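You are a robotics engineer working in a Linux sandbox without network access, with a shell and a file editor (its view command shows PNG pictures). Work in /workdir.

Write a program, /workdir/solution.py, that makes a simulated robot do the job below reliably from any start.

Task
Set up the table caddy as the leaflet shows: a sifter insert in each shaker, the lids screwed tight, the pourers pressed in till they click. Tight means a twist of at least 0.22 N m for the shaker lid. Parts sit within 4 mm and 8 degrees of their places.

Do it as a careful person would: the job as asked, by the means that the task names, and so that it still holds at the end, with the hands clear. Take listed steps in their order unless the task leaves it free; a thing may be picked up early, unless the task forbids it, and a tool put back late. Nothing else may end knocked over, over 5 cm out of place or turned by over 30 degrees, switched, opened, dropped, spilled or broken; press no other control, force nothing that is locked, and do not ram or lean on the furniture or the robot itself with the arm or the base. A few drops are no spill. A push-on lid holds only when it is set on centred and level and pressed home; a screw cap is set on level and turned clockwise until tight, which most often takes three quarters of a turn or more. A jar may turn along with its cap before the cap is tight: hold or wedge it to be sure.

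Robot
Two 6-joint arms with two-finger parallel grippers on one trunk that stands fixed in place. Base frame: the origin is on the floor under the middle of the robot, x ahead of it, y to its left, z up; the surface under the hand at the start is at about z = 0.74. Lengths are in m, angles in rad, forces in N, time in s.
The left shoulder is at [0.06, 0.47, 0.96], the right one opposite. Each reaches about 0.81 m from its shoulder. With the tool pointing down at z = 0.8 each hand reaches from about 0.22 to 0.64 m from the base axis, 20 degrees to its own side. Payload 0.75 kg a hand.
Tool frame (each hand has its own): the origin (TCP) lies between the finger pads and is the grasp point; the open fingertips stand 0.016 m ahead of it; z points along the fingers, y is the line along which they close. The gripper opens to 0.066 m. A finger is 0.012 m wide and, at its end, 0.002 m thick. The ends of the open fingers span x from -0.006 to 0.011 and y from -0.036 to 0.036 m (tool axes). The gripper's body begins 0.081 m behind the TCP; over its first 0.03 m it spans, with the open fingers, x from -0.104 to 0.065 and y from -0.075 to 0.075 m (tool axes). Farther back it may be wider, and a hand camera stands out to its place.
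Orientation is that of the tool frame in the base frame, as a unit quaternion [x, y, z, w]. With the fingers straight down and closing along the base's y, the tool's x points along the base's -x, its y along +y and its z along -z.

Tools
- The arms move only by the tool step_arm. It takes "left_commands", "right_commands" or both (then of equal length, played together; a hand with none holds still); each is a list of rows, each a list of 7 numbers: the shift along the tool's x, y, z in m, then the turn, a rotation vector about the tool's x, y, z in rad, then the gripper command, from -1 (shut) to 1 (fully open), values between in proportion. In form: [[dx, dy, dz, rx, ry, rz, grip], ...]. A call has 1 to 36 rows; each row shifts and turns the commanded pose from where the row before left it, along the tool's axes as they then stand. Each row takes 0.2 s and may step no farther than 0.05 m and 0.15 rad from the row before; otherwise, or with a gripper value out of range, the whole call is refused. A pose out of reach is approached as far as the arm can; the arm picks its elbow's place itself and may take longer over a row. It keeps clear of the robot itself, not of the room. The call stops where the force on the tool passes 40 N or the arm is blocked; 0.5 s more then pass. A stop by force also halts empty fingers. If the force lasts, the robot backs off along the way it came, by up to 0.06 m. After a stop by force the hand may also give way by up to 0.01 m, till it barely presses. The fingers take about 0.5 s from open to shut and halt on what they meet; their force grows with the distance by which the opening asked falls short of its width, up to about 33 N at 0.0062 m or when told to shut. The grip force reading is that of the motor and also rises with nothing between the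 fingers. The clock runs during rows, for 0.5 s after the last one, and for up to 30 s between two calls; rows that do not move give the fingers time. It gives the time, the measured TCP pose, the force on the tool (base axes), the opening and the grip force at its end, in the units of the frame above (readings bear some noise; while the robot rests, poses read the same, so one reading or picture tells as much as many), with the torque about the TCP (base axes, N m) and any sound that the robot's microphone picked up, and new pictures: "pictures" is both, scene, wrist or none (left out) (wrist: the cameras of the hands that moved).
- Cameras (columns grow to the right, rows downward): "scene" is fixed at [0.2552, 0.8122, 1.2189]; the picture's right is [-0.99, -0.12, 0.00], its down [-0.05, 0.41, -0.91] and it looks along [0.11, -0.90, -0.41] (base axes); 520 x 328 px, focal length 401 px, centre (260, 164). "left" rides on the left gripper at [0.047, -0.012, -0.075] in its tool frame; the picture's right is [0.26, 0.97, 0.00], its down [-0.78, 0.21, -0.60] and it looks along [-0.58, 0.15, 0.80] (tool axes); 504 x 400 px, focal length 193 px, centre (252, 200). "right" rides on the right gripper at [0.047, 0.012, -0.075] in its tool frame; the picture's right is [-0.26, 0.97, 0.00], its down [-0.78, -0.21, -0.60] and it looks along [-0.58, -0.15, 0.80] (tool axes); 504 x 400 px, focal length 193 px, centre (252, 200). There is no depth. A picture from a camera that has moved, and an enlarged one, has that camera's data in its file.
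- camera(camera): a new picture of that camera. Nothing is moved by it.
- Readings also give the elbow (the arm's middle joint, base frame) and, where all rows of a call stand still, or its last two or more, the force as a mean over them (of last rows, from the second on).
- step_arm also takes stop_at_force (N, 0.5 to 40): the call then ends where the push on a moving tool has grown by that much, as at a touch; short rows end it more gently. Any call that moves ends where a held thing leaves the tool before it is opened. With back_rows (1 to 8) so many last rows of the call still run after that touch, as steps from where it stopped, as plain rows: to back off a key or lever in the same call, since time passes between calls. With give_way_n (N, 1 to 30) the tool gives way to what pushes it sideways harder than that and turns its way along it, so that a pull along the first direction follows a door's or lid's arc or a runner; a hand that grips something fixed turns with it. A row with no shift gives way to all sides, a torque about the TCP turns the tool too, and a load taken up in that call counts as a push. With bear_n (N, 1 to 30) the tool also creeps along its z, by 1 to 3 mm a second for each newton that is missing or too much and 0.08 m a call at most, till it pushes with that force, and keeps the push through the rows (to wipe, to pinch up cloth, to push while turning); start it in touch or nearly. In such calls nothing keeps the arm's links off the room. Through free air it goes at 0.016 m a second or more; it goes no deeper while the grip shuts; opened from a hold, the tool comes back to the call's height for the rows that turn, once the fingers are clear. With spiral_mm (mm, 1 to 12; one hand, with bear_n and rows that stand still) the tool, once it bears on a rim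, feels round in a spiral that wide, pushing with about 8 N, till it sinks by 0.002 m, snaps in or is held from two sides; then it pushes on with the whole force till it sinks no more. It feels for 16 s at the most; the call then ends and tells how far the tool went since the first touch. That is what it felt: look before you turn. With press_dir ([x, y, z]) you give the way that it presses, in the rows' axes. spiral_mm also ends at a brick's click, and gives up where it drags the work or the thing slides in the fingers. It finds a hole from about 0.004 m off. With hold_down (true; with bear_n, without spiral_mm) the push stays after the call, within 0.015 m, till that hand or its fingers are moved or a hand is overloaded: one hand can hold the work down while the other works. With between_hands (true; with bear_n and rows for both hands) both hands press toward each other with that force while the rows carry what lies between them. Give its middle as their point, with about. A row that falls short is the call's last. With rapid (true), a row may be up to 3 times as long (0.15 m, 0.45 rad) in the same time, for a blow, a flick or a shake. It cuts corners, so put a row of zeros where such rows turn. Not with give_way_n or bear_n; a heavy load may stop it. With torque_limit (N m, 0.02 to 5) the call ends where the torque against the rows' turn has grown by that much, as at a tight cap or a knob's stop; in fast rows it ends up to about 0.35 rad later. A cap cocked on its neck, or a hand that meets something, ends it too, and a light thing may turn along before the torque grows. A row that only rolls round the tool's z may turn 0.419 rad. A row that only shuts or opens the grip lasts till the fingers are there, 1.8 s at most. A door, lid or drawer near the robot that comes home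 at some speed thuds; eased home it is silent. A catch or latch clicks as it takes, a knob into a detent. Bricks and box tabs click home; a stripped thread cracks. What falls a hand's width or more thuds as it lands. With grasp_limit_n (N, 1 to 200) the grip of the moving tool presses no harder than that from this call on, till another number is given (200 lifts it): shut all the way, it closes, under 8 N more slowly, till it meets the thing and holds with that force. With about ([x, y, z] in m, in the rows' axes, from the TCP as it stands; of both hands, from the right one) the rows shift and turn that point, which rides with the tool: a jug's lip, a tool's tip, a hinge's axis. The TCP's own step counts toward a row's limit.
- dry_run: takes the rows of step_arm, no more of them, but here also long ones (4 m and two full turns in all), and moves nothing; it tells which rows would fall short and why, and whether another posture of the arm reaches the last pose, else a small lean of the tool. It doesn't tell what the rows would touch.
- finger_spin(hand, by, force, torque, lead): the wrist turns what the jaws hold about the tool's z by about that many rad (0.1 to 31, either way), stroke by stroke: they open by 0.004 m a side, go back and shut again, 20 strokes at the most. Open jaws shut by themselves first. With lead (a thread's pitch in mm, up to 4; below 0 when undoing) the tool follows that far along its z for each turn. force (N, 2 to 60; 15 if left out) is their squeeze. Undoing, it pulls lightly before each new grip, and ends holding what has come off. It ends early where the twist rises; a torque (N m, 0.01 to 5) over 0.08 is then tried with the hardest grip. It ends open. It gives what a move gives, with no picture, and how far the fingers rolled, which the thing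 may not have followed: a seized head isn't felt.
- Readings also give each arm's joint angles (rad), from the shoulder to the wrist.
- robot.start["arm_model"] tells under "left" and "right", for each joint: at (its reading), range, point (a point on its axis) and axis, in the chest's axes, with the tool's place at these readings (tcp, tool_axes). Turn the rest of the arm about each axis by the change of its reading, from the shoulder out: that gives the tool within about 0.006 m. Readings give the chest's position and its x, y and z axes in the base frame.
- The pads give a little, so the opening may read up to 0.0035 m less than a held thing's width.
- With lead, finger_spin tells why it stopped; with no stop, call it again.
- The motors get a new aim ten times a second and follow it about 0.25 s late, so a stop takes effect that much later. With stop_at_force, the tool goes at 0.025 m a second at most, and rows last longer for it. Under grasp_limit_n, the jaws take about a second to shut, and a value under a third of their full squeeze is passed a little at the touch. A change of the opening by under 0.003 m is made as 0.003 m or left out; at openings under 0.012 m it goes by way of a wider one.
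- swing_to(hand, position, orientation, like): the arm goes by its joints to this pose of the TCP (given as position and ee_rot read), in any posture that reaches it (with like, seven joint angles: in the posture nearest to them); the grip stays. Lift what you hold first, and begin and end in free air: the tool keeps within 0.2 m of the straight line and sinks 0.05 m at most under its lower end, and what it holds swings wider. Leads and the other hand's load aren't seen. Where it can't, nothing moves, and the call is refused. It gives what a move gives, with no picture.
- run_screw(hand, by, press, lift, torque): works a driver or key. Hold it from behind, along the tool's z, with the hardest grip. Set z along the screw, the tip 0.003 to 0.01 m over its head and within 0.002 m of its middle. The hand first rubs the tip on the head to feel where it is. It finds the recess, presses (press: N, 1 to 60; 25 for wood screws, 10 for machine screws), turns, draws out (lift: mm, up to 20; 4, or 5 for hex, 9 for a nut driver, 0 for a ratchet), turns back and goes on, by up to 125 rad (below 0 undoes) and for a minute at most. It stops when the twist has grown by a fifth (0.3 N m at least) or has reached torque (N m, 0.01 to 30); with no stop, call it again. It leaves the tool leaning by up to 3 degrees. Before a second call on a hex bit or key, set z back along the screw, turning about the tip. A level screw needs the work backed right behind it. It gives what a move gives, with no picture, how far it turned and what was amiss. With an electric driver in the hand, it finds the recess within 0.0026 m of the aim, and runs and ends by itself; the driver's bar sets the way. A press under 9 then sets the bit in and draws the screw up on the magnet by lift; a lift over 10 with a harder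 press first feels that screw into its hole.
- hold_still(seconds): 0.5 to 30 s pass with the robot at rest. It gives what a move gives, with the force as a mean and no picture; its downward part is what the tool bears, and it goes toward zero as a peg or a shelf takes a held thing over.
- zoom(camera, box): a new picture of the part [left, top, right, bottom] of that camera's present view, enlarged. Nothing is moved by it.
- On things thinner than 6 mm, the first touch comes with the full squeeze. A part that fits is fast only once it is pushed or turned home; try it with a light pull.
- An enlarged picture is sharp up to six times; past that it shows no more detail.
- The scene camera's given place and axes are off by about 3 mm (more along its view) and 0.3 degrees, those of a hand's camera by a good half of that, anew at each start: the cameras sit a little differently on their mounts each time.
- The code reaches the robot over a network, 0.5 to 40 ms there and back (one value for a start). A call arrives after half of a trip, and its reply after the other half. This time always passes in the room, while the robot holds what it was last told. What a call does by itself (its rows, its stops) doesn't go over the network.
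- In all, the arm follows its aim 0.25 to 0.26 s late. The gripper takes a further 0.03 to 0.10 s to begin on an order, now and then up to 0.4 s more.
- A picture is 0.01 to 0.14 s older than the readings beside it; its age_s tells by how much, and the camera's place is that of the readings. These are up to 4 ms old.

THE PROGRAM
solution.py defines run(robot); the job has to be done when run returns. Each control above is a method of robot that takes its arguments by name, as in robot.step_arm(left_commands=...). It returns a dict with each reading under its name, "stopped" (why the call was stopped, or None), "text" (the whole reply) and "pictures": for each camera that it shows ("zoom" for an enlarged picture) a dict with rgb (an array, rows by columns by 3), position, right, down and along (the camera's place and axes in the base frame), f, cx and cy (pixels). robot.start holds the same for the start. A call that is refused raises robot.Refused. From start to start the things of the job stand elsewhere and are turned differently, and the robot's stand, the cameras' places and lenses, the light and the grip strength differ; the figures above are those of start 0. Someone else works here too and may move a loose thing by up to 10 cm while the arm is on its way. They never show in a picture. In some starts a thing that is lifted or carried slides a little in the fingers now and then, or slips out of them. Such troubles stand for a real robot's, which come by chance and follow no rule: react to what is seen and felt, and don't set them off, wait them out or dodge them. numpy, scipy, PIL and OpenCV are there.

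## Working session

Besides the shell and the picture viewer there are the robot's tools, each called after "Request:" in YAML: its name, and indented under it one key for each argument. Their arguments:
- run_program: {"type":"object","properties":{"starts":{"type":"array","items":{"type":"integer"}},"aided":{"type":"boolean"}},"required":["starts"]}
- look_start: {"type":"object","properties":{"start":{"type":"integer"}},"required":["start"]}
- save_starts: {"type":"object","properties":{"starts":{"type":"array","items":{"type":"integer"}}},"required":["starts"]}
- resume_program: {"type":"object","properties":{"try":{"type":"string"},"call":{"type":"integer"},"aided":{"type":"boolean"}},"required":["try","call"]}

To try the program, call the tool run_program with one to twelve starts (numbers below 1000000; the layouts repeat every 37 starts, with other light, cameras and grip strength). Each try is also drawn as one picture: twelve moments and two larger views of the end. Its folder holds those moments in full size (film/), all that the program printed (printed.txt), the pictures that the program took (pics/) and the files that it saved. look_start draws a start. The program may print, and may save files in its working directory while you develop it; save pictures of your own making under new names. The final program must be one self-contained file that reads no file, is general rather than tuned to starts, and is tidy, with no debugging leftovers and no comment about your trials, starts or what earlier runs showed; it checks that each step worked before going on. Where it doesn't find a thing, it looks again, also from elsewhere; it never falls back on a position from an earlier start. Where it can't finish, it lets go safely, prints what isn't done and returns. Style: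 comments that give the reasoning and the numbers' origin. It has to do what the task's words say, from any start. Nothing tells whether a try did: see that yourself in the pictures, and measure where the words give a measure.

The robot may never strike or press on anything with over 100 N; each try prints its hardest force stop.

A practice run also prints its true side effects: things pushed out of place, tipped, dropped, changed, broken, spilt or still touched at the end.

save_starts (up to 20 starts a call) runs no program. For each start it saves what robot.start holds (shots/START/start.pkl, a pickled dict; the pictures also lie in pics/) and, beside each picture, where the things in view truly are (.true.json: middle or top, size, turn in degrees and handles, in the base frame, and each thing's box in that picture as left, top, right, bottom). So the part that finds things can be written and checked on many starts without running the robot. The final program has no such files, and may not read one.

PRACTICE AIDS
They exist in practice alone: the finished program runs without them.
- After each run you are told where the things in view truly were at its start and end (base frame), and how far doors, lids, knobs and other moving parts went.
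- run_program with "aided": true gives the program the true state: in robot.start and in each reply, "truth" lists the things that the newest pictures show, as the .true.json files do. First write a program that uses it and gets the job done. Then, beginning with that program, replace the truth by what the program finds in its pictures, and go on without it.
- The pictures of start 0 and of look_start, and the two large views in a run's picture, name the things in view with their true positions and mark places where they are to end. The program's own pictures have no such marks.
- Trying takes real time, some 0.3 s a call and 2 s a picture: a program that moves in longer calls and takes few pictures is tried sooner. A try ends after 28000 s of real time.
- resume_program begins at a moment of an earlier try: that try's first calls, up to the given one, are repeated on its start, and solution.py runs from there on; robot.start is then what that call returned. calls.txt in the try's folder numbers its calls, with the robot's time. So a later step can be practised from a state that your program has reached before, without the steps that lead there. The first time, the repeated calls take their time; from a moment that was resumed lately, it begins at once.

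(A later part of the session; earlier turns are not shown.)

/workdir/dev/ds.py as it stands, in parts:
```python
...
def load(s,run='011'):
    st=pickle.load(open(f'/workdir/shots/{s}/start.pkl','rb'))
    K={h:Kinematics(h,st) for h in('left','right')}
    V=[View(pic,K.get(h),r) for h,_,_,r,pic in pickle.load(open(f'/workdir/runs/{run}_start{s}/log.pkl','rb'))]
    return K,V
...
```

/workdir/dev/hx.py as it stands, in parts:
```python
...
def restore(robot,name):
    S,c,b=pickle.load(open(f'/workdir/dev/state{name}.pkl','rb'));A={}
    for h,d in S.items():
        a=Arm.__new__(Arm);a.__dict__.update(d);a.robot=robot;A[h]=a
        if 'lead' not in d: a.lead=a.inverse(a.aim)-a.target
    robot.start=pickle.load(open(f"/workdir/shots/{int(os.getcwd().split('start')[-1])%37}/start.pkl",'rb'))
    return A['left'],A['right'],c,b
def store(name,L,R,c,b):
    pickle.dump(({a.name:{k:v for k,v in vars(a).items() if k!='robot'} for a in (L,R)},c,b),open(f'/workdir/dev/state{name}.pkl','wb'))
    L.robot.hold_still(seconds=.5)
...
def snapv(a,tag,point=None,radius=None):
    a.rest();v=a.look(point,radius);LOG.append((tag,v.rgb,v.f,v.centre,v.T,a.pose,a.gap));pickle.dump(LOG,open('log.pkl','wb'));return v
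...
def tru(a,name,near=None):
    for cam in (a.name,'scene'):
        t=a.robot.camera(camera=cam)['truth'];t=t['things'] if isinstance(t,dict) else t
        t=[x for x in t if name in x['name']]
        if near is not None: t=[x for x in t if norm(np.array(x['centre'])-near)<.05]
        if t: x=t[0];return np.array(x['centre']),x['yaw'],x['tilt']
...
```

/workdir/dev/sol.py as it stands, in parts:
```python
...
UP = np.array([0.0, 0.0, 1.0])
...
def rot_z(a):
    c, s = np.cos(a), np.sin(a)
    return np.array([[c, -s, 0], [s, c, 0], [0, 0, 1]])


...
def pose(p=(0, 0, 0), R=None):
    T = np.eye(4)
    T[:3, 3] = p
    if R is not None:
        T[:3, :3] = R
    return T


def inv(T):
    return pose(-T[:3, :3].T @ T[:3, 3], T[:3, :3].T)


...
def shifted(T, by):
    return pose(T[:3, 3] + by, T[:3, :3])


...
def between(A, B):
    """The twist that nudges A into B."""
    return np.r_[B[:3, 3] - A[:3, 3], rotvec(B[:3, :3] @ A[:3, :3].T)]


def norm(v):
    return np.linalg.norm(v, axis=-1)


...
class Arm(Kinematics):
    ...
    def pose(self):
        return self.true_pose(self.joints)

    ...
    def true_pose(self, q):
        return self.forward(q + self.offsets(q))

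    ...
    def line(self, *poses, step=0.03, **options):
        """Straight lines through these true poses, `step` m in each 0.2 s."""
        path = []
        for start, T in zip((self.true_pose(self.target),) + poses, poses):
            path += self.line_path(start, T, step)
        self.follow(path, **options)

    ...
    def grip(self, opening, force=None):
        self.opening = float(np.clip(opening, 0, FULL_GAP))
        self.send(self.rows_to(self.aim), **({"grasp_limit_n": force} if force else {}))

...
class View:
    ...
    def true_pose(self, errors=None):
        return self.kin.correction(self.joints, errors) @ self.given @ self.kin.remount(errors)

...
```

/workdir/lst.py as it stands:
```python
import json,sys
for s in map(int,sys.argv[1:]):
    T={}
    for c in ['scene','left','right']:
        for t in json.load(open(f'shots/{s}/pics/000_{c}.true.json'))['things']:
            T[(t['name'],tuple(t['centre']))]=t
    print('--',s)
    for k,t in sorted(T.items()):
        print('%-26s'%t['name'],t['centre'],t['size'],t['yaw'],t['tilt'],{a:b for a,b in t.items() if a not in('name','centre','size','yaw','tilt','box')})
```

```bash
cd /workdir; cat src/30_views.py src/40_calibration.py src/50_shapes.py
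```

```text
# ---------------------------------------------------------------- pictures

def camera_pose(picture):
    u, _, v = np.linalg.svd(np.array([picture["right"], picture["down"], picture["along"]]).T)
    return pose(picture["position"], u @ v)


# The corners of one finger in tool axes, y counted from its pad, as the hand cameras show it.
FINGER = np.array([[x * s, y, z] for s in (1, -1) for x, y, z in
                   [(0.007, 0, 0.016), (0.007, 0.004, 0.016), (0.018, 0.002, -0.056),
                    (0.016, 0.036, -0.05)]])


FINGER_MOUNT = np.array([[x * s, y, z] for s in (1, -1) for x, y, z in
                         [(0.019, 0.003, -0.056), (0.019, 0.003, -0.07), (0.02, 0.018, -0.047),
                          (0.02, 0.05, -0.047), (0.02, 0.05, -0.07)]])


def sample(image, uv, nearest=False):
    """The image's values at pixel places (..., 2); zero outside."""
    n = uv.size // 2
    flat = np.zeros((-(-max(n, 1) // 1024) * 1024, 2), np.float32)  # remap wants short rows
    flat[:n] = uv.reshape(-1, 2)
    out = cv2.remap(image, flat.reshape(-1, 1024, 2), None,
                    cv2.INTER_NEAREST if nearest else cv2.INTER_LINEAR)
    return out.reshape(len(flat), -1)[:n].reshape(uv.shape[:-1] + image.shape[2:])


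class View:
    """A picture with its camera. `free` is 0 where the camera's own fingers are."""

    def __init__(self, picture, kin=None, reply=None):
        self.rgb = np.ascontiguousarray(picture["rgb"], np.uint8)
        self.f = picture["f"]
        self.centre = np.array([picture["cx"], picture["cy"]]) - 0.5  # pixel middles are whole
        self.given = self.T = camera_pose(picture)
        self.kin = kin
        self.free = np.ones(self.rgb.shape[:2], np.uint8)
        if kin:
            self.joints = kin.read_joints(reply)
            self.T = self.true_pose()
            self.mask_fingers(reply[kin.name + "_finger_gap"])

    def true_pose(self, errors=None):
        return self.kin.correction(self.joints, errors) @ self.given @ self.kin.remount(errors)

    def mask_fingers(self, gap):
        camera = self.kin.mount @ self.kin.remount()
        for side in (1, -1):
            for part in (FINGER, FINGER_MOUNT):
                uv = self.project((part + [0, gap / 2, 0]) * [1, side, 1], camera)
                hull = cv2.convexHull(np.clip(uv, -3e4, 3e4).astype(np.int32))
                cv2.fillConvexPoly(self.free, hull, 0)
        margin = 2 * int(0.02 * self.f) + 1  # 2 mm at the fingertips, for the mount's error
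        self.free = cv2.erode(self.free, np.ones((margin, margin), np.uint8))

    @property
    def eye(self):
        return self.T[:3, 3]

    def project(self, points, T=None):
        T = self.T if T is None else T
        X = (points - T[:3, 3]) @ T[:3, :3]
        return self.f * X[..., :2] / np.maximum(X[..., 2:], 1e-4) + self.centre

    def rays(self, uv):
        xy = (np.asarray(uv, float) - self.centre) / self.f
        return np.concatenate([xy, np.ones_like(xy[..., :1])], -1) @ self.T[:3, :3].T

    def on_level(self, uv, z):
        d = self.rays(uv)
        return self.eye + d * (z - self.eye[2]) / np.minimum(d[..., 2:], -1e-3)

    def sees(self, points):
        return sample(self.free, self.project(points), True) > 0

    def pixel_size(self, point):
        return max((point - self.eye) @ self.T[:3, 2], 0.02) / self.f

    def colours(self, uv):
        """Log colours: a step in them is the same in bright and in dim light."""
        return np.log(sample(self.rgb, uv).astype(np.float32) + 12)

    def snap(self, points, outward, along, reach, contrast=None, T=None):
        """Looks for each model edge within `reach` pixels across it.

        contrast is the expected step of log colour going outward; without it any step counts.
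        Returns the pixels found, the edges' normals there and the steps' strengths."""
        uv = self.project(points, T)
        t = unit(self.project(points + 1e-3 * along, T) - uv)
        n = np.stack([t[:, 1], -t[:, 0]], 1)
        n *= np.sign(((self.project(points + 1e-3 * outward, T) - uv) * n).sum(1))[:, None]
        pitch = max(0.5, reach / 10)
        s = span(reach + 3 * pitch, pitch)
        line = uv[:, None] + n[:, None] * s[:, None]
        c = sum(self.colours(line + k * pitch * t[:, None]) for k in (-2, 0, 2)) / 3
        d = c[:, 4:] + c[:, 3:-1] - c[:, 1:-3] - c[:, :-4]
        step = norm(d) / 3.5 if contrast is None else (d * contrast[..., None, :]).sum(2) / 2
        s = s[2:-2]
        k = (step * np.exp(-0.5 * (s / reach) ** 2))[:, 1:-1].argmax(1) + 1
        a, b, c = (step[np.arange(len(k)), k + j] for j in (-1, 0, 1))
        offset = s[k] + pitch * np.clip((a - c) / np.minimum(2 * (a - 2 * b + c), -1e-6), -1, 1)
        clear = sample(self.free, line[:, ::3], True).min(1) > 0
        return uv + n * offset[:, None], n, b * clear
# ---------------------------------------------------------------- caddy, board and calibration
# Heights of the table and of the yellow board on it, and the caddy's measures. The caddy's
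# frame lies in the middle of its top: x runs along the rows, y from the labels to the back.
TABLE_Z, BOARD_Z, CADDY_Z = 0.740, 0.754, 0.782
CADDY_SIZE, BOARD_SIZE = np.array([0.29, 0.16]), np.array([0.88, 0.32])
# Each place as the leaflet shows it: x, y, length and width of the opening.
PLACES = {
    "chilli flakes": (-0.105, -0.042, 0.0465, 0.0465), "oregano": (-0.035, -0.042, 0.0465, 0.0465),
    "cheese": (0.035, -0.042, 0.0465, 0.0465), "salt": (0.105, -0.042, 0.0465, 0.0465),
    "olive oil": (-0.105, 0.030, 0.0465, 0.0465), "chilli oil": (-0.035, 0.030, 0.0465, 0.0465),
    "vinegar": (0.035, 0.030, 0.0465, 0.0465), "toothpicks": (0.105, 0.020, 0.031, 0.031),
    "card": (0.105, 0.0645, 0.0575, 0.0035),
}
BRIGHTER = np.ones(3) / 3
LESS_YELLOW = np.array([-0.5, -0.5, 1.0])


def rectangle(x, y, length, width, step):
    """Points round a level rectangle, with their outward normals."""
    points, normals = [], []
    for k in range(4):
        n, t = compass(k * np.pi / 2), compass((k + 1) * np.pi / 2)
        half, side = (length / 2, width) if k % 2 == 0 else (width / 2, length)
        for s in span(max(side / 2 - step * 0.7, 0), step):
            points.append([x, y, 0] + n * half + t * s)
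            normals.append(n)
    return np.array(points), np.array(normals)


POCKET_EDGES = [np.vstack(a) for a in zip(*(rectangle(*p, 0.008) for p in PLACES.values()))]


def flat_pose(x, y, yaw, z):
    return pose([x, y, z], rot_z(yaw))


def yellowness(view):
    """1 on the board. It is the only large yellow thing, so its colour needs no fixed value."""
    c = np.log(cv2.GaussianBlur(view.rgb, (0, 0), 1.0).astype(np.float32) + 6)
    warm, red = c[..., 1] - c[..., 2], c[..., 0] - c[..., 1]
    board = (warm > 0.25) & (red < 0.45 * warm) & (red > -0.15 * warm) & (view.free > 0)
    wood = (warm > 0.1) & (red > 0.6 * warm) & (red < 3 * warm) & (red > 0.17) & (view.free > 0)
    return board, wood


def from_above(views, masks, z, corner, shape, step):
    """For each cell of a level grid, the share of the views in which a mask covers it."""
    cells = grid(corner[0] + np.arange(shape[0]) * step, corner[1] + np.arange(shape[1]) * step, [z])
    hits, seen = np.zeros(len(cells)), np.zeros(len(cells))
    for view, mask in zip(views, masks):
        uv = view.project(cells)
        weight = sample(view.free, uv, True) / norm(cells - view.eye) ** 2
        hits += weight * sample(mask.astype(np.uint8), uv, True)
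        seen += weight
    return (hits / (seen + 1)).reshape(shape).astype(np.float32)


def best_box(share, corner, step, size, yaws):
    """Middle and heading of the box of this size that holds most of a map's patch."""
    best = (-np.inf,)
    n = int(norm(size) / step) | 1
    cells = grid(span(n // 2, 1), span(n // 2, 1), [0]) * step
    for yaw in yaws:
        box = (abs(cells @ rot_z(yaw))[:, :2] < size / 2).all(1).reshape(n, n).astype(np.float32)
        fit = cv2.filter2D(share - 0.4, -1, box, borderType=cv2.BORDER_CONSTANT)
        i, j = np.unravel_index(fit.argmax(), fit.shape)
        best = max(best, (fit[i, j] / box.sum(), corner[0] + i * step, corner[1] + j * step, yaw))
    return np.array(best[1:]) if best[0] > 0.05 else None


def pocket_match(view, caddies):
    """How well the pockets' rims, dark inside, show at each of these caddy poses."""
    points, normals = POCKET_EDGES
    sides = [view.project(np.einsum("kij,nj->kni", caddies[:, :3, :3], points + s * normals)
                          + caddies[:, None, :3, 3]) for s in (0.002, -0.002)]
    grey = np.log(cv2.GaussianBlur(view.rgb[..., 0], (0, 0), 0.7).astype(np.float32) + 12)
    step = np.clip(sample(grey, sides[0]) - sample(grey, sides[1]), -0.2, 0.2)
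    return (step * sample(view.free, sides[0], True) * sample(view.free, sides[1], True)).sum(1)


def search_caddy(view, x, y, yaw, far, turn):
    """The best match near a guess, first in steps of 4 mm and then of 1.5 mm."""
    for shifts, turns in ((span(far, 0.004), span(turn, 0.04)), (span(0.003, 0.0015), span(0.03, 0.015))):
        tries = grid(x + shifts, y + shifts, yaw + turns)
        scores = pocket_match(view, np.array([flat_pose(*t, CADDY_Z) for t in tries]))
        x, y, yaw = tries[scores.argmax()]
    return scores.max(), flat_pose(x, y, yaw, CADDY_Z)


def board_edges(view, board):
    """The board's outline as this view has it: its foot where the side shows, else its top."""
    T = flat_pose(*board[:3], BOARD_Z)
    corners, normals = rectangle(0, 0, 1, 1, 0.025)
    side_shows = ((view.eye - apply(T, corners * [*board[3:], 0])) * (normals @ T[:3, :3].T)).sum(1) > 0
    return corners - np.outer(side_shows, UP) * (BOARD_Z - TABLE_Z), normals @ T[:3, :3].T


def on_board(board, points):
    return apply(flat_pose(*board[:3], BOARD_Z), points * [*board[3:], 1])


def calibrate(views, kins):
    """Finds caddy and board, and with them the arms' errors, from all the views together.

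    Returns the caddy's pose and the board (x, y, heading, length, width), or None."""
    views = [v for v in views if v.kin]
    corner, shape, step = np.array([0.15, -0.8]), (175, 375), 0.004
    boards, woods = zip(*(yellowness(v) for v in views))
    wood = from_above(views, woods, CADDY_Z, corner, shape, step)
    rough = best_box(wood, corner, step, CADDY_SIZE, span(np.pi / 2, 0.04))
    yellow = from_above(views, boards, BOARD_Z, corner, shape, step)
    board = best_box(np.maximum(yellow, wood / 2), corner, step, BOARD_SIZE, np.pi / 2 + span(0.15, 0.015))
    if rough is None or board is None:
        return None
    board = np.r_[board, BOARD_SIZE]

    # Uncalibrated cameras disagree by up to 4 cm, so each view finds the pockets by itself.
    # The slot and the small pocket tell the caddy's two ends apart.
    good = [v for v in views if v.sees(apply(flat_pose(*rough[:3], CADDY_Z), POCKET_EDGES[0])).mean() > 0.6
            and norm(v.eye[:2] - rough[:2]) < 0.35]
    matches = [[search_caddy(v, *rough[:2], rough[2] + flip, 0.04, 0.12) for v in good] for flip in (0, np.pi)]
    flip = int(np.argmax([sum(score for score, _ in m) for m in matches]))
    found = {v: T for v, (score, T) in zip(good, matches[flip]) if score > 8}
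    if any(sum(v.kin is k for v in found) < 2 for k in kins):
        return None

    n = len(Kinematics.SIGMA)
    first = np.r_[np.zeros(2 * n), rough[:2], rough[2] + flip * np.pi, board]
    sigma = np.r_[Kinematics.SIGMA, Kinematics.SIGMA, 0.03, 0.03, 0.1, 0.03, 0.03, 0.1, 0.01, 0.01]

    def unpack(x):
        x = first + x
        return {k: x[i * n:][:n] for i, k in enumerate(kins)}, flat_pose(*x[2 * n:][:3], CADDY_Z), x[-5:]

    def residual(x):
        errors, caddy, board = unpack(x)
        cameras = {v: v.true_pose(errors[v.kin]) for v in views}
        return np.concatenate([
            ((v.project(apply(caddy, p) if pockets else on_board(board, p), cameras[v]) - uv) * normal).sum(1)
            for v, pockets, p, uv, normal in edges])

    x = np.zeros(len(sigma))
    for k, (pocket_reach, board_reach) in enumerate([(3, 0), (4, 14), (3, 6), (2, 3), (2, 2)]):
        edges = []
        errors, caddy, board = unpack(x)
        for v in views:
            if k > 0 or v in found:
                T = caddy if k > 0 else found[v]
                p, out = POCKET_EDGES[0], POCKET_EDGES[1] @ T[:3, :3].T
                uv, normal, strength = v.snap(apply(T, p), out, np.cross(UP, out), pocket_reach, BRIGHTER)
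                ok = (strength > 0.05) & (norm(apply(T, p) - v.eye) < 0.45)
                edges.append((v, True, p[ok], uv[ok], normal[ok]))
            if board_reach:
                p, out = board_edges(v, board)
                uv, normal, strength = v.snap(on_board(board, p), out, np.cross(UP, out), board_reach, LESS_YELLOW)
                ok = (strength > 0.1) & (norm(on_board(board, p) - v.eye) < 0.55)
                edges.append((v, False, p[ok], uv[ok], normal[ok]))
        for scale in ([20, 3, 1] if k == 0 else [pocket_reach / 2.5]):
            x, r, _ = robust_fit(residual, sigma, scale, x)
        errors, caddy, board = unpack(x)
        for kin in kins:
            kin.errors = errors[kin]
        for v in views:
            v.T = v.true_pose()
    return (caddy, board, np.median(abs(r))) if np.median(abs(r)) < 0.7 else None
# ---------------------------------------------------------------- the parts' shapes
# A shape is a list of short edge pieces. Its frame lies in the middle of its foot, z up.
# Measures are in mm here, taken from close pictures of the parts.

def ring(radius, count=20):
    a = np.arange(count) * 2 * np.pi / count
    return np.c_[np.cos(a), np.sin(a)] * radius * 2 / (1 + np.cos(np.pi / count))


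def square(half, corner):
    """A square with rounded corners."""
    return np.array([(half - corner) * np.sqrt(2) * compass((k + 0.5) * np.pi / 2)[:2]
                     + corner * compass((k + j / 2) * np.pi / 2)[:2] for k in range(4) for j in range(3)])


def edge(a, b, normal, outward, paint, weight, beyond=None):
    """Pieces of about 9 mm. A face's edge shows while the face does; the edge between two
    faces of a round wall (`beyond` is the second) shows where it is the wall's outline."""
    count = max(1, int(round(norm(b - a) / 9)))
    return [(a + (b - a) * (k + 0.5) / count, unit(b - a), normal, outward,
             np.zeros(3) if beyond is None else beyond, paint, weight * norm(b - a) / count)
            for k in range(count)]


def face(corners, paint, weight=1.0, hole=False):
    """A flat face or a mark on one; its corners go anticlockwise seen from outside."""
    corners = np.array(corners, float)
    following = np.roll(corners, -1, 0)
    normal = unit(np.cross(corners, following).sum(0))
    return sum((edge(a, b, normal, np.cross(unit(b - a), normal) * (-1 if hole else 1), paint, weight)
                for a, b in zip(corners, following)), [])


def level(outline, z):
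    return np.c_[outline, np.full(len(outline), z)]


def wall(low, high, paint, weight=1.0, rims=(True, True)):
    """The wall between two outlines."""
    along = unit(np.roll(low, -1, 0) - low)
    normals = unit(np.cross(along, high - low))
    pieces = []
    for k, n in enumerate(normals):
        j, rise = (k + 1) % len(low), np.cross(n, along[k])
        pieces += edge(low[k], high[k], n, unit(n + normals[k - 1]), paint, weight, normals[k - 1])
        if rims[0]:
            pieces += edge(low[k], low[j], n, -rise, paint, weight)
        if rims[1]:
            pieces += edge(high[k], high[j], n, rise, paint, weight)
    return pieces


def block(outline, z0, z1, paint, top=None, weight=1.0):
    low, high = level(outline, z0), level(outline, z1)
    return (wall(low, high, paint, weight, (True, False)) + face(high, top or paint, weight)
            + face(low[::-1], paint, weight))


def marks(outline, distance, sides, paint, weight):
    """The same mark (across, up) on several upright sides."""
    return sum((face(np.c_[np.full(len(outline), distance), outline] @ rot_z(a).T, paint, weight)
                for a in np.arange(sides) * 2 * np.pi / sides), [])


def bottle(label, contents, label_z, filled, shoulder, neck_z, height, neck, bore, size=(15.3, 8.1), inner=20.5, floor=3.0):
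    w, h = size
    body = square(22.5, 4)
    return (marks([(-w, label_z - h), (w, label_z - h), (w, label_z + h), (-w, label_z + h)], 22.6, 4, label, 2.0)
            + block(square(inner, 3.5), floor, filled, contents, weight=0.6)
            + wall(level(body, 0), level(body, shoulder), "glass", 0.15, (True, False))
            + wall(level(ring(neck), neck_z), level(ring(neck), height), "glass", 0.3, (False, False))
            + face(level(ring(neck), height), "glass", 0.3) + face(level(ring(bore), height), "glass", 0.3, True))


class Shape:
    def __init__(self, pieces):
        points, along, normal, outward, beyond, paints, weight = map(np.array, zip(*pieces))
        self.points, self.weight = points / 1000, weight / 1000
        self.along, self.normal, self.outward, self.beyond = along, normal, outward, beyond
        self.paints = paints
        self.outline = beyond.any(1)

    def showing(self, eyes):
        """How plainly each piece shows from these places (n, 3) in the shape's frame."""
        sight = eyes[:, None] - self.points
        facing = (sight * self.normal).sum(-1) / norm(sight)
        turns_away = facing * (sight * self.beyond).sum(-1) < 0
        return np.where(self.outline, turns_away, np.clip((facing - 0.1) * 2.5, 0, 1))
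```

```bash
cd /workdir; cat dev/h.py; cat dev/x.py; cat mk.sh; cat build.py; cat dev/ds.py; cat dev/x_cal.py
```

```text
import pickle,os,sys
np.set_printoptions(precision=4,suppress=True,linewidth=200)
LOG=[]
def restore(robot,name):
    S,c,b=pickle.load(open(f'/workdir/dev/state{name}.pkl','rb'));A={}
    for h,d in S.items():
        a=Arm.__new__(Arm);a.__dict__.update(d);a.robot=robot;A[h]=a
        if 'lead' not in d: a.lead=a.inverse(a.aim)-a.target
    robot.start=pickle.load(open(f"/workdir/shots/{int(os.getcwd().split('start')[-1])%37}/start.pkl",'rb'))
    return A['left'],A['right'],c,b
def store(name,L,R,c,b):
    pickle.dump(({a.name:{k:v for k,v in vars(a).items() if k!='robot'} for a in (L,R)},c,b),open(f'/workdir/dev/state{name}.pkl','wb'))
    L.robot.hold_still(seconds=.5)
def park(a): a.travel(pose([.25,-a.side*.5,1.08],DOWN))
def snapv(a,tag,point=None,radius=None):
    a.rest();v=a.look(point,radius);LOG.append((tag,v.rgb,v.f,v.centre,v.T,a.pose,a.gap));pickle.dump(LOG,open('log.pkl','wb'));return v
def scene(robot,tag,p,r=.08):
    v=View(robot.start['pictures']['scene']);uv=v.project(np.array(p));h=v.f*r/norm(v.eye-p)*np.array([520/328,1])
    uv=np.clip(uv,h,[520,328]-h)
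    z=robot.zoom(camera='scene',box=np.r_[uv-h,uv+h].round().astype(int).tolist());v=View(z['pictures']['zoom']);LOG.append((tag,v.rgb,v.f,v.centre,v.T,None,None));pickle.dump(LOG,open('log.pkl','wb'))
    return z
def tru(a,name,near=None):
    for cam in (a.name,'scene'):
        t=a.robot.camera(camera=cam)['truth'];t=t['things'] if isinstance(t,dict) else t
        t=[x for x in t if name in x['name']]
        if near is not None: t=[x for x in t if norm(np.array(x['centre'])-near)<.05]
        if t: x=t[0];return np.array(x['centre']),x['yaw'],x['tilt']
def st(a,tag,T=None):
    r=a.reply;h=a.name
    e='' if T is None else 'err %s %s'%(np.round(between(T,a.pose)[:3]*1e3,1),np.round(np.degrees(between(T,a.pose)[3:]),1))
    snd=[l for l in r['text'].split('\n') if not l.startswith(('time','left','right','chest'))]
    print(tag,np.round(a.pose[:3,3],4),e,'F',r[h+'_ft_force'],'T',r[h+'_torque'],'g',r[h+'_finger_gap'],r[h+'_finger_force'],*snd)
def lookat(a,tag,tgt,az,el,dist,r):
    "camera at distance dist from tgt, seen from heading az, elevation el"
    tgt=np.array(tgt,float);cam=tgt+dist*(compass(az)*np.cos(el)+UP*np.sin(el));rng=np.random.default_rng(0)
    Rs=np.array([tool_axes(rng.uniform(-np.pi,np.pi),rng.uniform(0,1.3),rng.uniform(-np.pi,np.pi)) for _ in range(4000)])
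    T=np.tile(np.eye(4),(len(Rs),1,1));T[:,:3,:3]=Rs;T[:,:3,3]=cam-Rs@a.mount[:3,3]
    X=np.einsum('j,kji->ki',tgt-cam,Rs@a.mount[:3,:3]);cost=norm(X[:,:2]/np.maximum(X[:,2:],1e-3)-[0,-.5])+9*~a.reaches(T)+9*(T[:,2,3]<tgt[2]+.03)+.1*abs(a.inverse(T)[:,3])
    k=np.nanargmin(cost)
    if cost[k]>9: print('no view',tag);return
    T=T[k];a.line(shifted(a.true_pose(a.target),UP*max(0,.97-a.pose[2,3])));a.travel(shifted(T,UP*max(0,.97-T[2,3])));a.line(T);return snapv(a,tag,tgt,r)
def tipped(M,d,b,phi,lat,z):
    "part pose: M (foot at mouth level) tipped by phi about its low point M+d*b, then shifted"
    p=M[:3,3]+d*b;Rr=rot(np.cross(UP,d)*phi)
    return pose(p+d*lat+UP*z,Rr)@pose(-p)@M
def seat(a,G,M,d,b,phi,s,dip,depth,over=.004,verbose=False):
    f=lambda *k:tipped(M,d,b,*k)@G
    a.line(f(phi,-s,.018),step=.012);a.trim();a.line(f(phi,-s,.006),step=.006);a.trim()
    a.line(f(phi,-s,-dip),step=.004);e1=between(f(phi,-s,-dip)@inv(G),a.pose@inv(G))
    a.line(f(phi,np.sign(s)*over,-dip),step=.002);e2=between(f(phi,0,-dip)@inv(G),a.pose@inv(G))
    a.line(f(0,np.sign(s)*over*.6,-dip-.003),step=.003);e3=between(M,a.pose@inv(G))
    M2=shifted(M,e3[:3]*[1,1,0]-d*np.sign(s)*.0007)
    a.line(shifted(M2,-UP*depth)@G,step=.004);e4=between(M,a.pose@inv(G))
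    print(*[np.round(e[:3]*1e3,1) for e in (e1,e2,e3,e4)],a.reply[a.name+'_ft_force'][2]);return M2
def pick(a,O,G,w,force=None):
    T=O@G;a.opening=w;a.line(shifted(a.true_pose(a.target),UP*max(0,.89-a.pose[2,3])));a.travel(pose(np.r_[T[:2,3],.89],T[:3,:3]));a.line(shifted(T,UP*.03));a.trim();a.line(shifted(T,UP*.012),step=.008);a.trim();a.line(T,step=.005);st(a,'at',T);a.grip(0,force);st(a,'grip');G=inv(O)@a.pose
    a.line(shifted(T,UP*.02),step=.007);a.line(pose(np.r_[T[:2,3],.89],T[:3,:3]));return G
def grasp(z,yaw,lean,back=.012):
    R=tool_axes(yaw,lean,yaw);return pose(np.array([0,0,z])-R[:,2]*back,R)
import traceback,warnings
warnings.simplefilter('ignore')
_send=Arm.send
def send(self,rows,**k):
    _send(self,rows,**k)
    x=[l for l in self.reply['text'].split('\n') if not l.startswith(('time','left_','right_','chest','left joints','right joints'))]
    if x: print('TEXT',*x,[k for k in self.reply if not k.startswith(('left','right','chest'))])
Arm.send=send
def run(robot):
    L,R,c,b=restore(robot,'5c');off=np.r_[c[:2,3]-[.475,-.12],0];d=compass(-1+np.pi)
    O=pose(np.array([.32,.023,.754])+off+[.001,0,0]);G=pick(L,O,grasp(.013,-1.0,.55),.064)
    s=tru(L,'oregano')[0];M=pose(s+off+[0,0,.039+.0056]);L.line(shifted(M,UP*.03)@G)
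    print(tru(L,'lid',M[:3,3])[0]-s)
    M2=seat(L,G,M,d,.020,.12,-.002,.002,.014,.0015);st(L,'on');snapv(L,'on',M[:3,3],.04);snapv(R,'onR',M[:3,3],.04);print(tru(L,'lid',M[:3,3]))
    pickle.dump((G,M2),open('/workdir/dev/tmp3.pkl','wb'));store('5e',L,R,c,b)
    L.grip(.056);print(tru(L,'lid',M[:3,3]));snapv(R,'free',M[:3,3],.04)
    C=pose(M2[:3,3]*[1,1,0]+UP*(L.pose@inv(G))[2,3])
    for k in range(7):
        L.line(*[C@pose(R=rot_z(a))@G for a in (np.linspace(-.5,.5,9) if k else np.linspace(0,.5,5))]);L.grip(0,15);tq=[]
        for j in range(2):
            L.line(*[C@pose(R=rot_z(a))@G for a in np.linspace(.5,0,6)[1:]-.5*j]);tq+=[L.reply['left_torque'][2],round(np.degrees(between(L.true_pose(L.target),L.pose)[5]),1)]
        L.grip(.056);print(k,tq,*tru(L,'lid',M[:3,3]),tru(L,'oregano')[1],tru(L,'caddy')[:2])
    snapv(R,'end',M[:3,3],.04)
cd /workdir; cat dev/h.py dev/x.py > dev/hx.py; cat >> dev/hx.py <<'F'
_run=run
def run(robot):
    try: _run(robot)
    except Exception as e: print('EXC',repr(e),[(f.name,f.lineno) for f in traceback.extract_tb(e.__traceback__)][1:5])
F
python3 build.py dev/hx.py; rm -f m.png
import glob,sys
def build(out='solution.py',extra=''):
    s='\n\n'.join(open(f).read() for f in sorted(glob.glob('/workdir/src/*.py')))
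    if extra: s+='\n\n'+open(extra).read()
    open('/workdir/'+out,'w').write(s)
if __name__=='__main__':
    build('dev/sol.py')
    build('solution.py',sys.argv[1] if len(sys.argv)>1 else '')
import pickle,json,sys
sys.path.insert(0,'/workdir');import build;build.build('dev/sol.py')
from sol import *
from PIL import Image
np.set_printoptions(precision=3,suppress=True,linewidth=200)
STARTS=[1,2,4,6,7,8,9,11,27,28,31,35]
def load(s,run='011'):
    st=pickle.load(open(f'/workdir/shots/{s}/start.pkl','rb'))
    K={h:Kinematics(h,st) for h in('left','right')}
    V=[View(pic,K.get(h),r) for h,_,_,r,pic in pickle.load(open(f'/workdir/runs/{run}_start{s}/log.pkl','rb'))]
    return K,V
def truth(s): return json.load(open(f'/workdir/shots/{s}/pics/000_scene.true.json'))['things']
def mont(ims,cols=4,sc=1,f='/workdir/m.png'):
    ims=[cv2.resize(i,None,fx=sc,fy=sc,interpolation=cv2.INTER_AREA if sc<1 else cv2.INTER_CUBIC) for i in ims]
    h=max(i.shape[0] for i in ims);w=max(i.shape[1] for i in ims);W=np.zeros((h*-(-len(ims)//cols),w*min(cols,len(ims)),3),'u1')
    for k,i in enumerate(ims): W[h*(k//cols):][:i.shape[0],w*(k%cols):w*(k%cols)+i.shape[1]]=i if i.ndim==3 else i[...,None]
    Image.fromarray(W).save(f)
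def loadc(s):
    K,V=load(s);e,c,b=pickle.load(open(f'/workdir/dev/cal{s}.pkl','rb'))
    for h in K:K[h].errors=e[h]
    V=[v for v in V if v.kin]
    for v in V:v.T=v.true_pose()
    return K,V,c,b
import pickle,os,sys
np.set_printoptions(precision=4,suppress=True,linewidth=200)
SURVEY=[(.46,.32,1.03,-1.4,0,0),(.44,.12,.99,-.7,.2,.8),(.33,.16,1.05,0,0,0),(.36,.50,1.05,0,0,0),(.52,.53,1.03,0,.15,0),(.58,.33,1.02,0,.2,0),(.48,.15,1.02,0,.15,.5),(.33,.05,.98,.4,.4,.3),(.42,.10,.99,1.3,.25,1.5),(.47,.08,.98,2.5,.45,.5),(.63,.33,1.0,2.8,.3,.2)]
def park(a): a.travel(pose([.25,-a.side*.5,1.08],DOWN))
def run(robot):
    A={h:Arm(robot,h) for h in('left','right')};V=[]
    for a in A.values(): a.swing(pose([.25,-a.side*.5,1.08],DOWN))
    for a in A.values():
        s=a.side
        for x,y,z,yaw,lean,az in SURVEY:
            if s<0 and y>=.3:y-=.08
            a.travel(pose([x,-s*y,z],tool_axes(s*yaw,lean,s*az)));a.rest();V.append(a.look())
        park(a)
    c,b,m=calibrate(V,list(A.values()))
    print(c[:2,3],heading(c[:,0]),b,m,[a.errors for a in A.values()])
    for a in A.values(): a.robot=None
    n=os.getcwd().split('start')[-1]
    pickle.dump(({h:{k:v for k,v in vars(a).items()} for h,a in A.items()},c,b),open(f'/workdir/dev/state{n}.pkl','wb'))
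    robot.hold_still(seconds=.5)
```

View /workdir/start0/pics/000_scene.png

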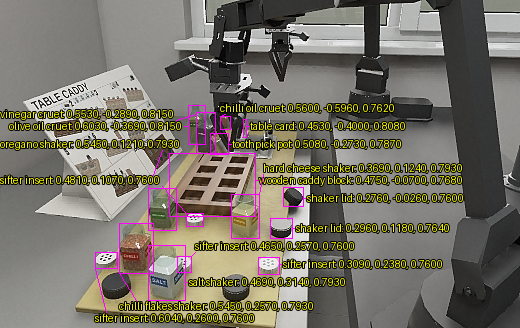

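```bash
cd /workdir; python3 lst.py 5; python3 lst.py 0; tail -5 runs/024_start5/calls.txt; cat dev/show.py
```

```text
-- 5
chilli flakes shaker       [0.545, 0.207, 0.793] [0.045, 0.045, 0.078] -90.0 0 {'foot_top_z': [0.754, 0.832]}
chilli oil cruet           [0.589, -0.546, 0.815] [0.045, 0.045, 0.122] 162.0 0 {'foot_top_z': [0.754, 0.876]}
hard cheese shaker         [0.545, 0.275, 0.793] [0.045, 0.045, 0.078] -90.0 0 {'foot_top_z': [0.754, 0.832]}
olive oil cruet            [0.298, -0.383, 0.815] [0.045, 0.045, 0.122] -46.0 0 {'foot_top_z': [0.754, 0.876]}
oregano shaker             [0.533, 0.068, 0.793] [0.045, 0.045, 0.078] 95.0 0 {'foot_top_z': [0.754, 0.832]}
salt shaker                [0.57, 0.141, 0.793] [0.045, 0.045, 0.078] 177.0 0 {'foot_top_z': [0.754, 0.832]}
shaker lid                 [0.277, -0.063, 0.761] [0.046, 0.046, 0.02] 166.0 33 {'foot_top_z': [0.738, 0.784]}
shaker lid                 [0.32, 0.023, 0.764] [0.046, 0.046, 0.02] -127.0 0 {'foot_top_z': [0.754, 0.774]}
sifter insert              [0.363, 0.272, 0.76] [0.036, 0.036, 0.013] 127.0 0 {'foot_top_z': [0.754, 0.767]}
sifter insert              [0.397, 0.196, 0.76] [0.036, 0.036, 0.013] -77.0 0 {'foot_top_z': [0.754, 0.767]}
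sifter insert              [0.465, 0.071, 0.76] [0.036, 0.036, 0.013] -90.0 0 {'foot_top_z': [0.754, 0.767]}
sifter insert              [0.465, 0.139, 0.76] [0.036, 0.036, 0.013] -90.0 0 {'foot_top_z': [0.754, 0.767]}
table card                 [0.453, -0.45, 0.808] [0.056, 0.002, 0.1] -90.0 2 {'foot_top_z': [0.758, 0.858]}
toothpick pot              [0.321, -0.304, 0.785] [0.03, 0.03, 0.062] -113.0 0 {'foot_top_z': [0.754, 0.816]}
vinegar cruet              [0.288, -0.504, 0.815] [0.045, 0.045, 0.122] 82.0 0 {'foot_top_z': [0.754, 0.876]}
wooden caddy block         [0.475, -0.12, 0.768] [0.29, 0.16, 0.028] -90.0 0 {'foot_top_z': [0.754, 0.782]}
-- 0
chilli flakes shaker       [0.545, 0.257, 0.793] [0.045, 0.045, 0.078] -90.0 0 {'foot_top_z': [0.754, 0.832]}
chilli oil cruet           [0.56, -0.596, 0.762] [0.045, 0.045, 0.122] -91.0 90 {'foot_top_z': [0.74, 0.785]}
hard cheese shaker         [0.369, 0.124, 0.793] [0.045, 0.045, 0.078] -110.0 0 {'foot_top_z': [0.754, 0.832]}
olive oil cruet            [0.603, -0.369, 0.815] [0.045, 0.045, 0.122] 180.0 0 {'foot_top_z': [0.754, 0.876]}
oregano shaker             [0.545, 0.121, 0.793] [0.045, 0.045, 0.078] -90.0 0 {'foot_top_z': [0.754, 0.832]}
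salt shaker                [0.469, 0.314, 0.793] [0.045, 0.045, 0.078] 168.0 0 {'foot_top_z': [0.754, 0.832]}
shaker lid                 [0.276, -0.026, 0.76] [0.046, 0.046, 0.02] 131.0 31 {'foot_top_z': [0.735, 0.786]}
shaker lid                 [0.296, 0.118, 0.764] [0.046, 0.046, 0.02] -103.0 0 {'foot_top_z': [0.754, 0.774]}
sifter insert              [0.309, 0.238, 0.76] [0.036, 0.036, 0.013] 98.0 0 {'foot_top_z': [0.754, 0.767]}
sifter insert              [0.465, 0.257, 0.76] [0.036, 0.036, 0.013] -90.0 0 {'foot_top_z': [0.754, 0.767]}
sifter insert              [0.481, 0.107, 0.76] [0.036, 0.036, 0.013] 2.0 0 {'foot_top_z': [0.754, 0.767]}
sifter insert              [0.604, 0.26, 0.76] [0.036, 0.036, 0.013] 99.0 0 {'foot_top_z': [0.754, 0.767]}
table card                 [0.453, -0.4, 0.808] [0.056, 0.002, 0.1] -90.0 2 {'foot_top_z': [0.758, 0.858]}
toothpick pot              [0.508, -0.273, 0.787] [0.03, 0.03, 0.062] -31.0 31 {'foot_top_z': [0.75, 0.825]}
vinegar cruet              [0.553, -0.289, 0.815] [0.045, 0.045, 0.122] 76.0 0 {'foot_top_z': [0.754, 0.876]}
wooden caddy block         [0.475, -0.07, 0.768] [0.29, 0.16, 0.028] -90.0 0 {'foot_top_z': [0.754, 0.782]}
229 240.3 s camera
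230 240.3 s camera
231 240.3 s camera
232 241.4 s hold_still
233 241.4 s zoom
import sys,glob,pickle,cv2,numpy as np
from PIL import Image
d=sorted(glob.glob('/workdir/runs/*'))[-1] if len(sys.argv)<2 or sys.argv[1]=='-' else glob.glob('/workdir/runs/'+sys.argv[1]+'*')[0]
L=pickle.load(open(d+'/log.pkl','rb'));sel=sys.argv[2:];L=[l for l in L if not sel or l[0] in sel]
c=min(3,len(L)) if len(L)<=9 else 4;W=np.zeros((400*-(-len(L)//c),520*c,3),'u1')
for k,l in enumerate(L):
    im=l[1].copy();cv2.putText(im,str(l[0]),(4,16),0,.55,(255,0,255),1);W[400*(k//c):][:im.shape[0],520*(k%c):520*(k%c)+im.shape[1]]=im
Image.fromarray(W).save('/workdir/m.png')
```

```bash
cd /workdir; cat > dev/x.py <<'F'
def run(robot):
    L,R,c,b=restore(robot,'5e');G,M2=pickle.load(open('/workdir/dev/tmp3.pkl','rb'));P=M2[:3,3]
    L.grip(.056)
    C=pose(M2[:3,3]*[1,1,0]+UP*(L.pose@inv(G))[2,3])
    for k in range(11):
        Ck=shifted(C,-UP*min(k*.0006,.004))
        L.line(*[Ck@pose(R=rot_z(a))@G for a in (np.linspace(-.6,.6,10) if k else np.linspace(0,.6,6))]);L.grip(0,15);tq=[]
        for j in range(3):
            L.line(*[Ck@pose(R=rot_z(a))@G for a in np.linspace(.6,.2,5)[1:]-.4*j]);tq+=[L.reply['left_torque'][2],round(np.degrees(between(L.true_pose(L.target),L.pose)[5]),1)]
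        L.grip(.056)
        if k>3: print(k,*tq,*tru(L,'lid',P)[:2],tru(L,'oregano')[1],*tru(L,'caddy')[:2])
    snapv(R,'end',P,.04)
F
sh mk.sh
```

```text
(no output)
```

Request:
resume_program:
  try: "024_start5"
  call: 171
  aided: true

```text
start 5: the program ran to its end; ended at 303 s after 90 calls; force stops 0; side effects: none; picture: runs/025_start5/film.png
truly, at the start (base frame, m): wooden caddy block middle [0.475, -0.12, 0.768], turned -90.0 degrees; chilli flakes shaker middle [0.545, 0.207, 0.793], turned -90.0 degrees; sifter insert middle [0.397, 0.196, 0.76], turned -77.0 degrees; oregano shaker middle [0.533, 0.068, 0.793], turned 95.0 degrees; sifter insert middle [0.465, 0.071, 0.76], turned -90.0 degrees; hard cheese shaker middle [0.545, 0.275, 0.793], turned -90.0 degrees; sifter insert middle [0.363, 0.272, 0.76], turned 127.0 degrees; salt shaker middle [0.57, 0.141, 0.793], turned 177.0 degrees; sifter insert middle [0.465, 0.139, 0.76], turned -90.0 degrees; olive oil cruet middle [0.298, -0.383, 0.815], turned -46.0 degrees; chilli oil cruet middle [0.589, -0.546, 0.815], turned 162.0 degrees; vinegar cruet middle [0.288, -0.504, 0.815], turned 82.0 degrees; toothpick pot middle [0.321, -0.304, 0.785], turned -113.0 degrees; table card middle [0.453, -0.45, 0.808], turned -90.0 degrees; shaker lid middle [0.32, 0.023, 0.764], turned -127.0 degrees; shaker lid middle [0.277, -0.063, 0.761], turned 166.0 degrees
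truly, at the end (base frame, m): wooden caddy block middle [0.474, -0.118, 0.768], turned -90.0 degrees; chilli flakes shaker middle [0.545, 0.207, 0.793], turned -90.0 degrees; sifter insert middle [0.397, 0.196, 0.76], turned -77.0 degrees; oregano shaker middle [0.432, -0.083, 0.801], turned 88.0 degrees; hard cheese shaker middle [0.545, 0.275, 0.793], turned -90.0 degrees; sifter insert middle [0.363, 0.272, 0.76], turned 126.0 degrees; salt shaker middle [0.57, 0.141, 0.793], turned 177.0 degrees; olive oil cruet middle [0.298, -0.383, 0.815], turned -46.0 degrees; chilli oil cruet middle [0.589, -0.546, 0.815], turned 161.0 degrees; vinegar cruet middle [0.288, -0.504, 0.815], turned 81.0 degrees; toothpick pot middle [0.321, -0.304, 0.785], turned -113.0 degrees; table card middle [0.452, -0.45, 0.808], turned -90.0 degrees; shaker lid middle [0.432, -0.083, 0.839], turned -139.0 degrees; shaker lid middle [0.277, -0.063, 0.76], turned 167.0 degrees; shaker lid middle [0.286, 0.246, 0.764], turned 72.0 degrees; shaker lid middle [0.616, 0.276, 0.759], turned 25.0 degrees
4 0.07 -0.2 0.06 -0.3 0.13 0.1 [ 0.432 -0.083  0.842] -104.0 88.0 [ 0.474 -0.118  0.768] -90.0
5 0.05 -0.3 0.08 -0.3 0.1 -0.3 [ 0.432 -0.083  0.842] -171.0 88.0 [ 0.474 -0.118  0.768] -90.0
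6 0.06 -0.3 0.05 -0.1 0.14 -0.2 [ 0.432 -0.083  0.841] 121.0 88.0 [ 0.474 -0.118  0.768] -90.0
7 0.08 -0.1 0.08 -0.0 0.11 -0.3 [ 0.432 -0.083  0.84 ] 54.0 87.0 [ 0.474 -0.118  0.768] -90.0
8 0.1 -0.1 0.04 -0.3 0.09 -0.2 [ 0.432 -0.083  0.84 ] -14.0 87.0 [ 0.474 -0.118  0.768] -90.0
9 0.06 -0.3 0.06 0.1 0.16 -0.2 [ 0.432 -0.083  0.839] -82.0 87.0 [ 0.474 -0.118  0.768] -90.0
10 0.1 -0.4 0.07 0.0 0.39 1.7 [ 0.432 -0.083  0.839] -139.0 88.0 [ 0.474 -0.118  0.768] -90.0
```

```bash
cd /workdir; cat > dev/x.py <<'F'
def run(robot):
    L,R,c,b=restore(robot,'5e');G,M2=pickle.load(open('/workdir/dev/tmp3.pkl','rb'));P=M2[:3,3]
    L.grip(.056)
    C=pose(M2[:3,3]*[1,1,0]+UP*(L.pose@inv(G))[2,3])
    for k in range(10):
        Ck=shifted(C,-UP*min(k*.0006,.004))
        L.line(*[Ck@pose(R=rot_z(a))@G for a in (np.linspace(-.6,.6,10) if k else np.linspace(0,.6,6))]);L.grip(0,15)
        L.line(*[Ck@pose(R=rot_z(a))@G for a in np.linspace(.6,-.6,13)[1:]])
        L.grip(.056)
    L.line(*[Ck@pose(R=rot_z(a))@G for a in np.linspace(-.6,.6,10)]);L.grip(0,15)
    L.line(*[Ck@pose(R=rot_z(a))@G for a in np.linspace(.6,-.2,9)[1:]]);L.grip(.056)
    L.line(*[Ck@pose(R=rot_z(a))@G for a in np.linspace(-.2,.6,7)])
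    pickle.dump((G,Ck),open('/workdir/dev/tmp4.pkl','wb'));store('5f',L,R,c,b)
    L.grip(0,15)
    for a in np.arange(.55,-.3,-.06):
        L.line(Ck@pose(R=rot_z(a))@G)
        t=robot.camera(camera='left')['truth'];t=t['things'] if isinstance(t,dict) else t
        f=lambda n:[(x['yaw'],x['centre']) for x in t if n in x['name'] and norm(np.array(x['centre'])-P)<.12][:1]
        print(round(np.degrees(a)),L.reply['left_torque'][2],round(np.degrees(between(L.true_pose(L.target),L.pose)[5]),1),L.reply['left_ft_force'],[y for y,_ in f('lid')+f('oregano')],*f('caddy'))
    L.grip(.056)
F
sh mk.sh
```

```text
(no output)
```

Request:
resume_program:
  try: "024_start5"
  call: 171
  aided: true

```text
start 5: the program ran to its end; ended at 307 s after 79 calls; force stops 0; side effects: none; picture: runs/026_start5/film.png
truly, at the start (base frame, m): wooden caddy block middle [0.475, -0.12, 0.768], turned -90.0 degrees; chilli flakes shaker middle [0.545, 0.207, 0.793], turned -90.0 degrees; sifter insert middle [0.397, 0.196, 0.76], turned -77.0 degrees; oregano shaker middle [0.533, 0.068, 0.793], turned 95.0 degrees; sifter insert middle [0.465, 0.071, 0.76], turned -90.0 degrees; hard cheese shaker middle [0.545, 0.275, 0.793], turned -90.0 degrees; sifter insert middle [0.363, 0.272, 0.76], turned 127.0 degrees; salt shaker middle [0.57, 0.141, 0.793], turned 177.0 degrees; sifter insert middle [0.465, 0.139, 0.76], turned -90.0 degrees; olive oil cruet middle [0.298, -0.383, 0.815], turned -46.0 degrees; chilli oil cruet middle [0.589, -0.546, 0.815], turned 162.0 degrees; vinegar cruet middle [0.288, -0.504, 0.815], turned 82.0 degrees; toothpick pot middle [0.321, -0.304, 0.785], turned -113.0 degrees; table card middle [0.453, -0.45, 0.808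], turned -90.0 degrees; shaker lid middle [0.32, 0.023, 0.764], turned -127.0 degrees; shaker lid middle [0.277, -0.063, 0.761], turned 166.0 degrees
truly, at the end (base frame, m): wooden caddy block middle [0.474, -0.118, 0.768], turned -90.0 degrees; chilli flakes shaker middle [0.545, 0.207, 0.793], turned -90.0 degrees; oregano shaker middle [0.432, -0.083, 0.801], turned 87.0 degrees; hard cheese shaker middle [0.545, 0.275, 0.793], turned -90.0 degrees; salt shaker middle [0.57, 0.141, 0.793], turned 177.0 degrees; olive oil cruet middle [0.298, -0.383, 0.815], turned -46.0 degrees; chilli oil cruet middle [0.589, -0.546, 0.815], turned 161.0 degrees; vinegar cruet middle [0.288, -0.504, 0.815], turned 81.0 degrees; toothpick pot middle [0.321, -0.304, 0.785], turned -113.0 degrees; table card middle [0.452, -0.45, 0.808], turned -90.0 degrees; shaker lid middle [0.432, -0.083, 0.839], turned -141.0 degrees; shaker lid middle [0.277, -0.063, 0.76], turned 167.0 degrees; shaker lid middle [0.286, 0.246, 0.764], turned 72.0 degrees; shaker lid middle [0.616, 0.276, 0.759], turned 25.0 degrees; pourer middle [0.375, -0.33, 0.791], turned -90.0 degrees; pourer middle [0.375, -0.4, 0.791], turned -90.0 degrees
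32 0.12 -0.2 [9.0, -19.3, -1.1] [-129.0, 88.0] (-90.0, [0.474, -0.118, 0.768])
28 0.19 -0.1 [9.3, -20.4, -1.0] [-132.0, 87.0] (-90.0, [0.474, -0.118, 0.768])
25 0.26 0.4 [8.1, -19.6, -0.8] [-135.0, 87.0] (-90.0, [0.474, -0.118, 0.768])
21 0.33 0.7 [9.8, -19.3, -2.1] [-137.0, 87.0] (-90.0, [0.474, -0.118, 0.768])
18 0.46 1.7 [9.2, -18.1, -1.3] [-139.0, 87.0] (-90.0, [0.474, -0.118, 0.768])
14 0.38 1.7 [8.6, -18.2, -1.8] [-140.0, 87.0] (-90.0, [0.474, -0.118, 0.768])
11 0.39 1.7 [10.6, -19.6, -2.5] [-140.0, 87.0] (-90.0, [0.474, -0.118, 0.768])
7 0.34 1.2 [10.4, -19.0, -1.7] [-140.0, 87.0] (-90.0, [0.474, -0.118, 0.768])
4 0.23 0.8 [9.9, -18.0, -1.7] [-140.0, 87.0] (-90.0, [0.474, -0.118, 0.768])
1 0.16 0.6 [2.8, -7.8, -3.2] [-140.0, 87.0] (-90.0, [0.474, -0.118, 0.768])
-3 0.2 0.8 [-11.2, 15.8, 1.2] [-140.0, 87.0] (-90.0, [0.474, -0.118, 0.768])
-6 0.36 1.0 [-7.9, 10.3, 0.4] [-141.0, 87.0] (-90.0, [0.474, -0.118, 0.768])
-10 0.48 1.9 [-11.6, 14.4, 0.5] [-141.0, 87.0] (-90.0, [0.474, -0.118, 0.768])
-13 0.32 1.6 [-7.0, 8.2, 2.2] [-141.0, 87.0] (-90.0, [0.474, -0.118, 0.768])
-17 0.33 1.1 [-11.8, 13.4, 0.7] [-141.0, 87.0] (-90.0, [0.474, -0.118, 0.768])
```

```bash
cd /workdir; grep -n hold_still runs/026_start5/calls.txt | tail -2; cat > dev/x.py <<'F'
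def run(robot):
    L,R,c,b=restore(robot,'5f');G,Ck=pickle.load(open('/workdir/dev/tmp4.pkl','rb'));P=Ck[:3,3]
    def rep(tag):
        t=robot.camera(camera='left')['truth'];t=t['things'] if isinstance(t,dict) else t
        f=lambda n:[(x['yaw'],x['centre']) for x in t if n in x['name'] and norm(np.array(x['centre'])-P)<.12][:1]
        print(tag,round(np.degrees(between(Ck@G,L.pose)[5])),L.reply['left_torque'][2],L.reply['left_finger_force'],[y for y,_ in f('lid')+f('oregano')],*f('caddy'))
    for lim in (.15,.25,.35,.5,.8):
        L.grip(0,200)
        try: L.line(*[Ck@pose(R=rot_z(a))@G for a in np.linspace(.6,-.2,11)[1:]],torque_limit=lim)
        except Stopped as e: print(e)
        rep(lim);L.grip(.056);rep('open')
        L.line(*[Ck@pose(R=rot_z(a))@G for a in np.linspace(between(Ck@G,L.pose)[5],.6,7)])
F
sh mk.sh
```

```text
171:171 180.9 s hold_still
218:218 293.6 s hold_still
```

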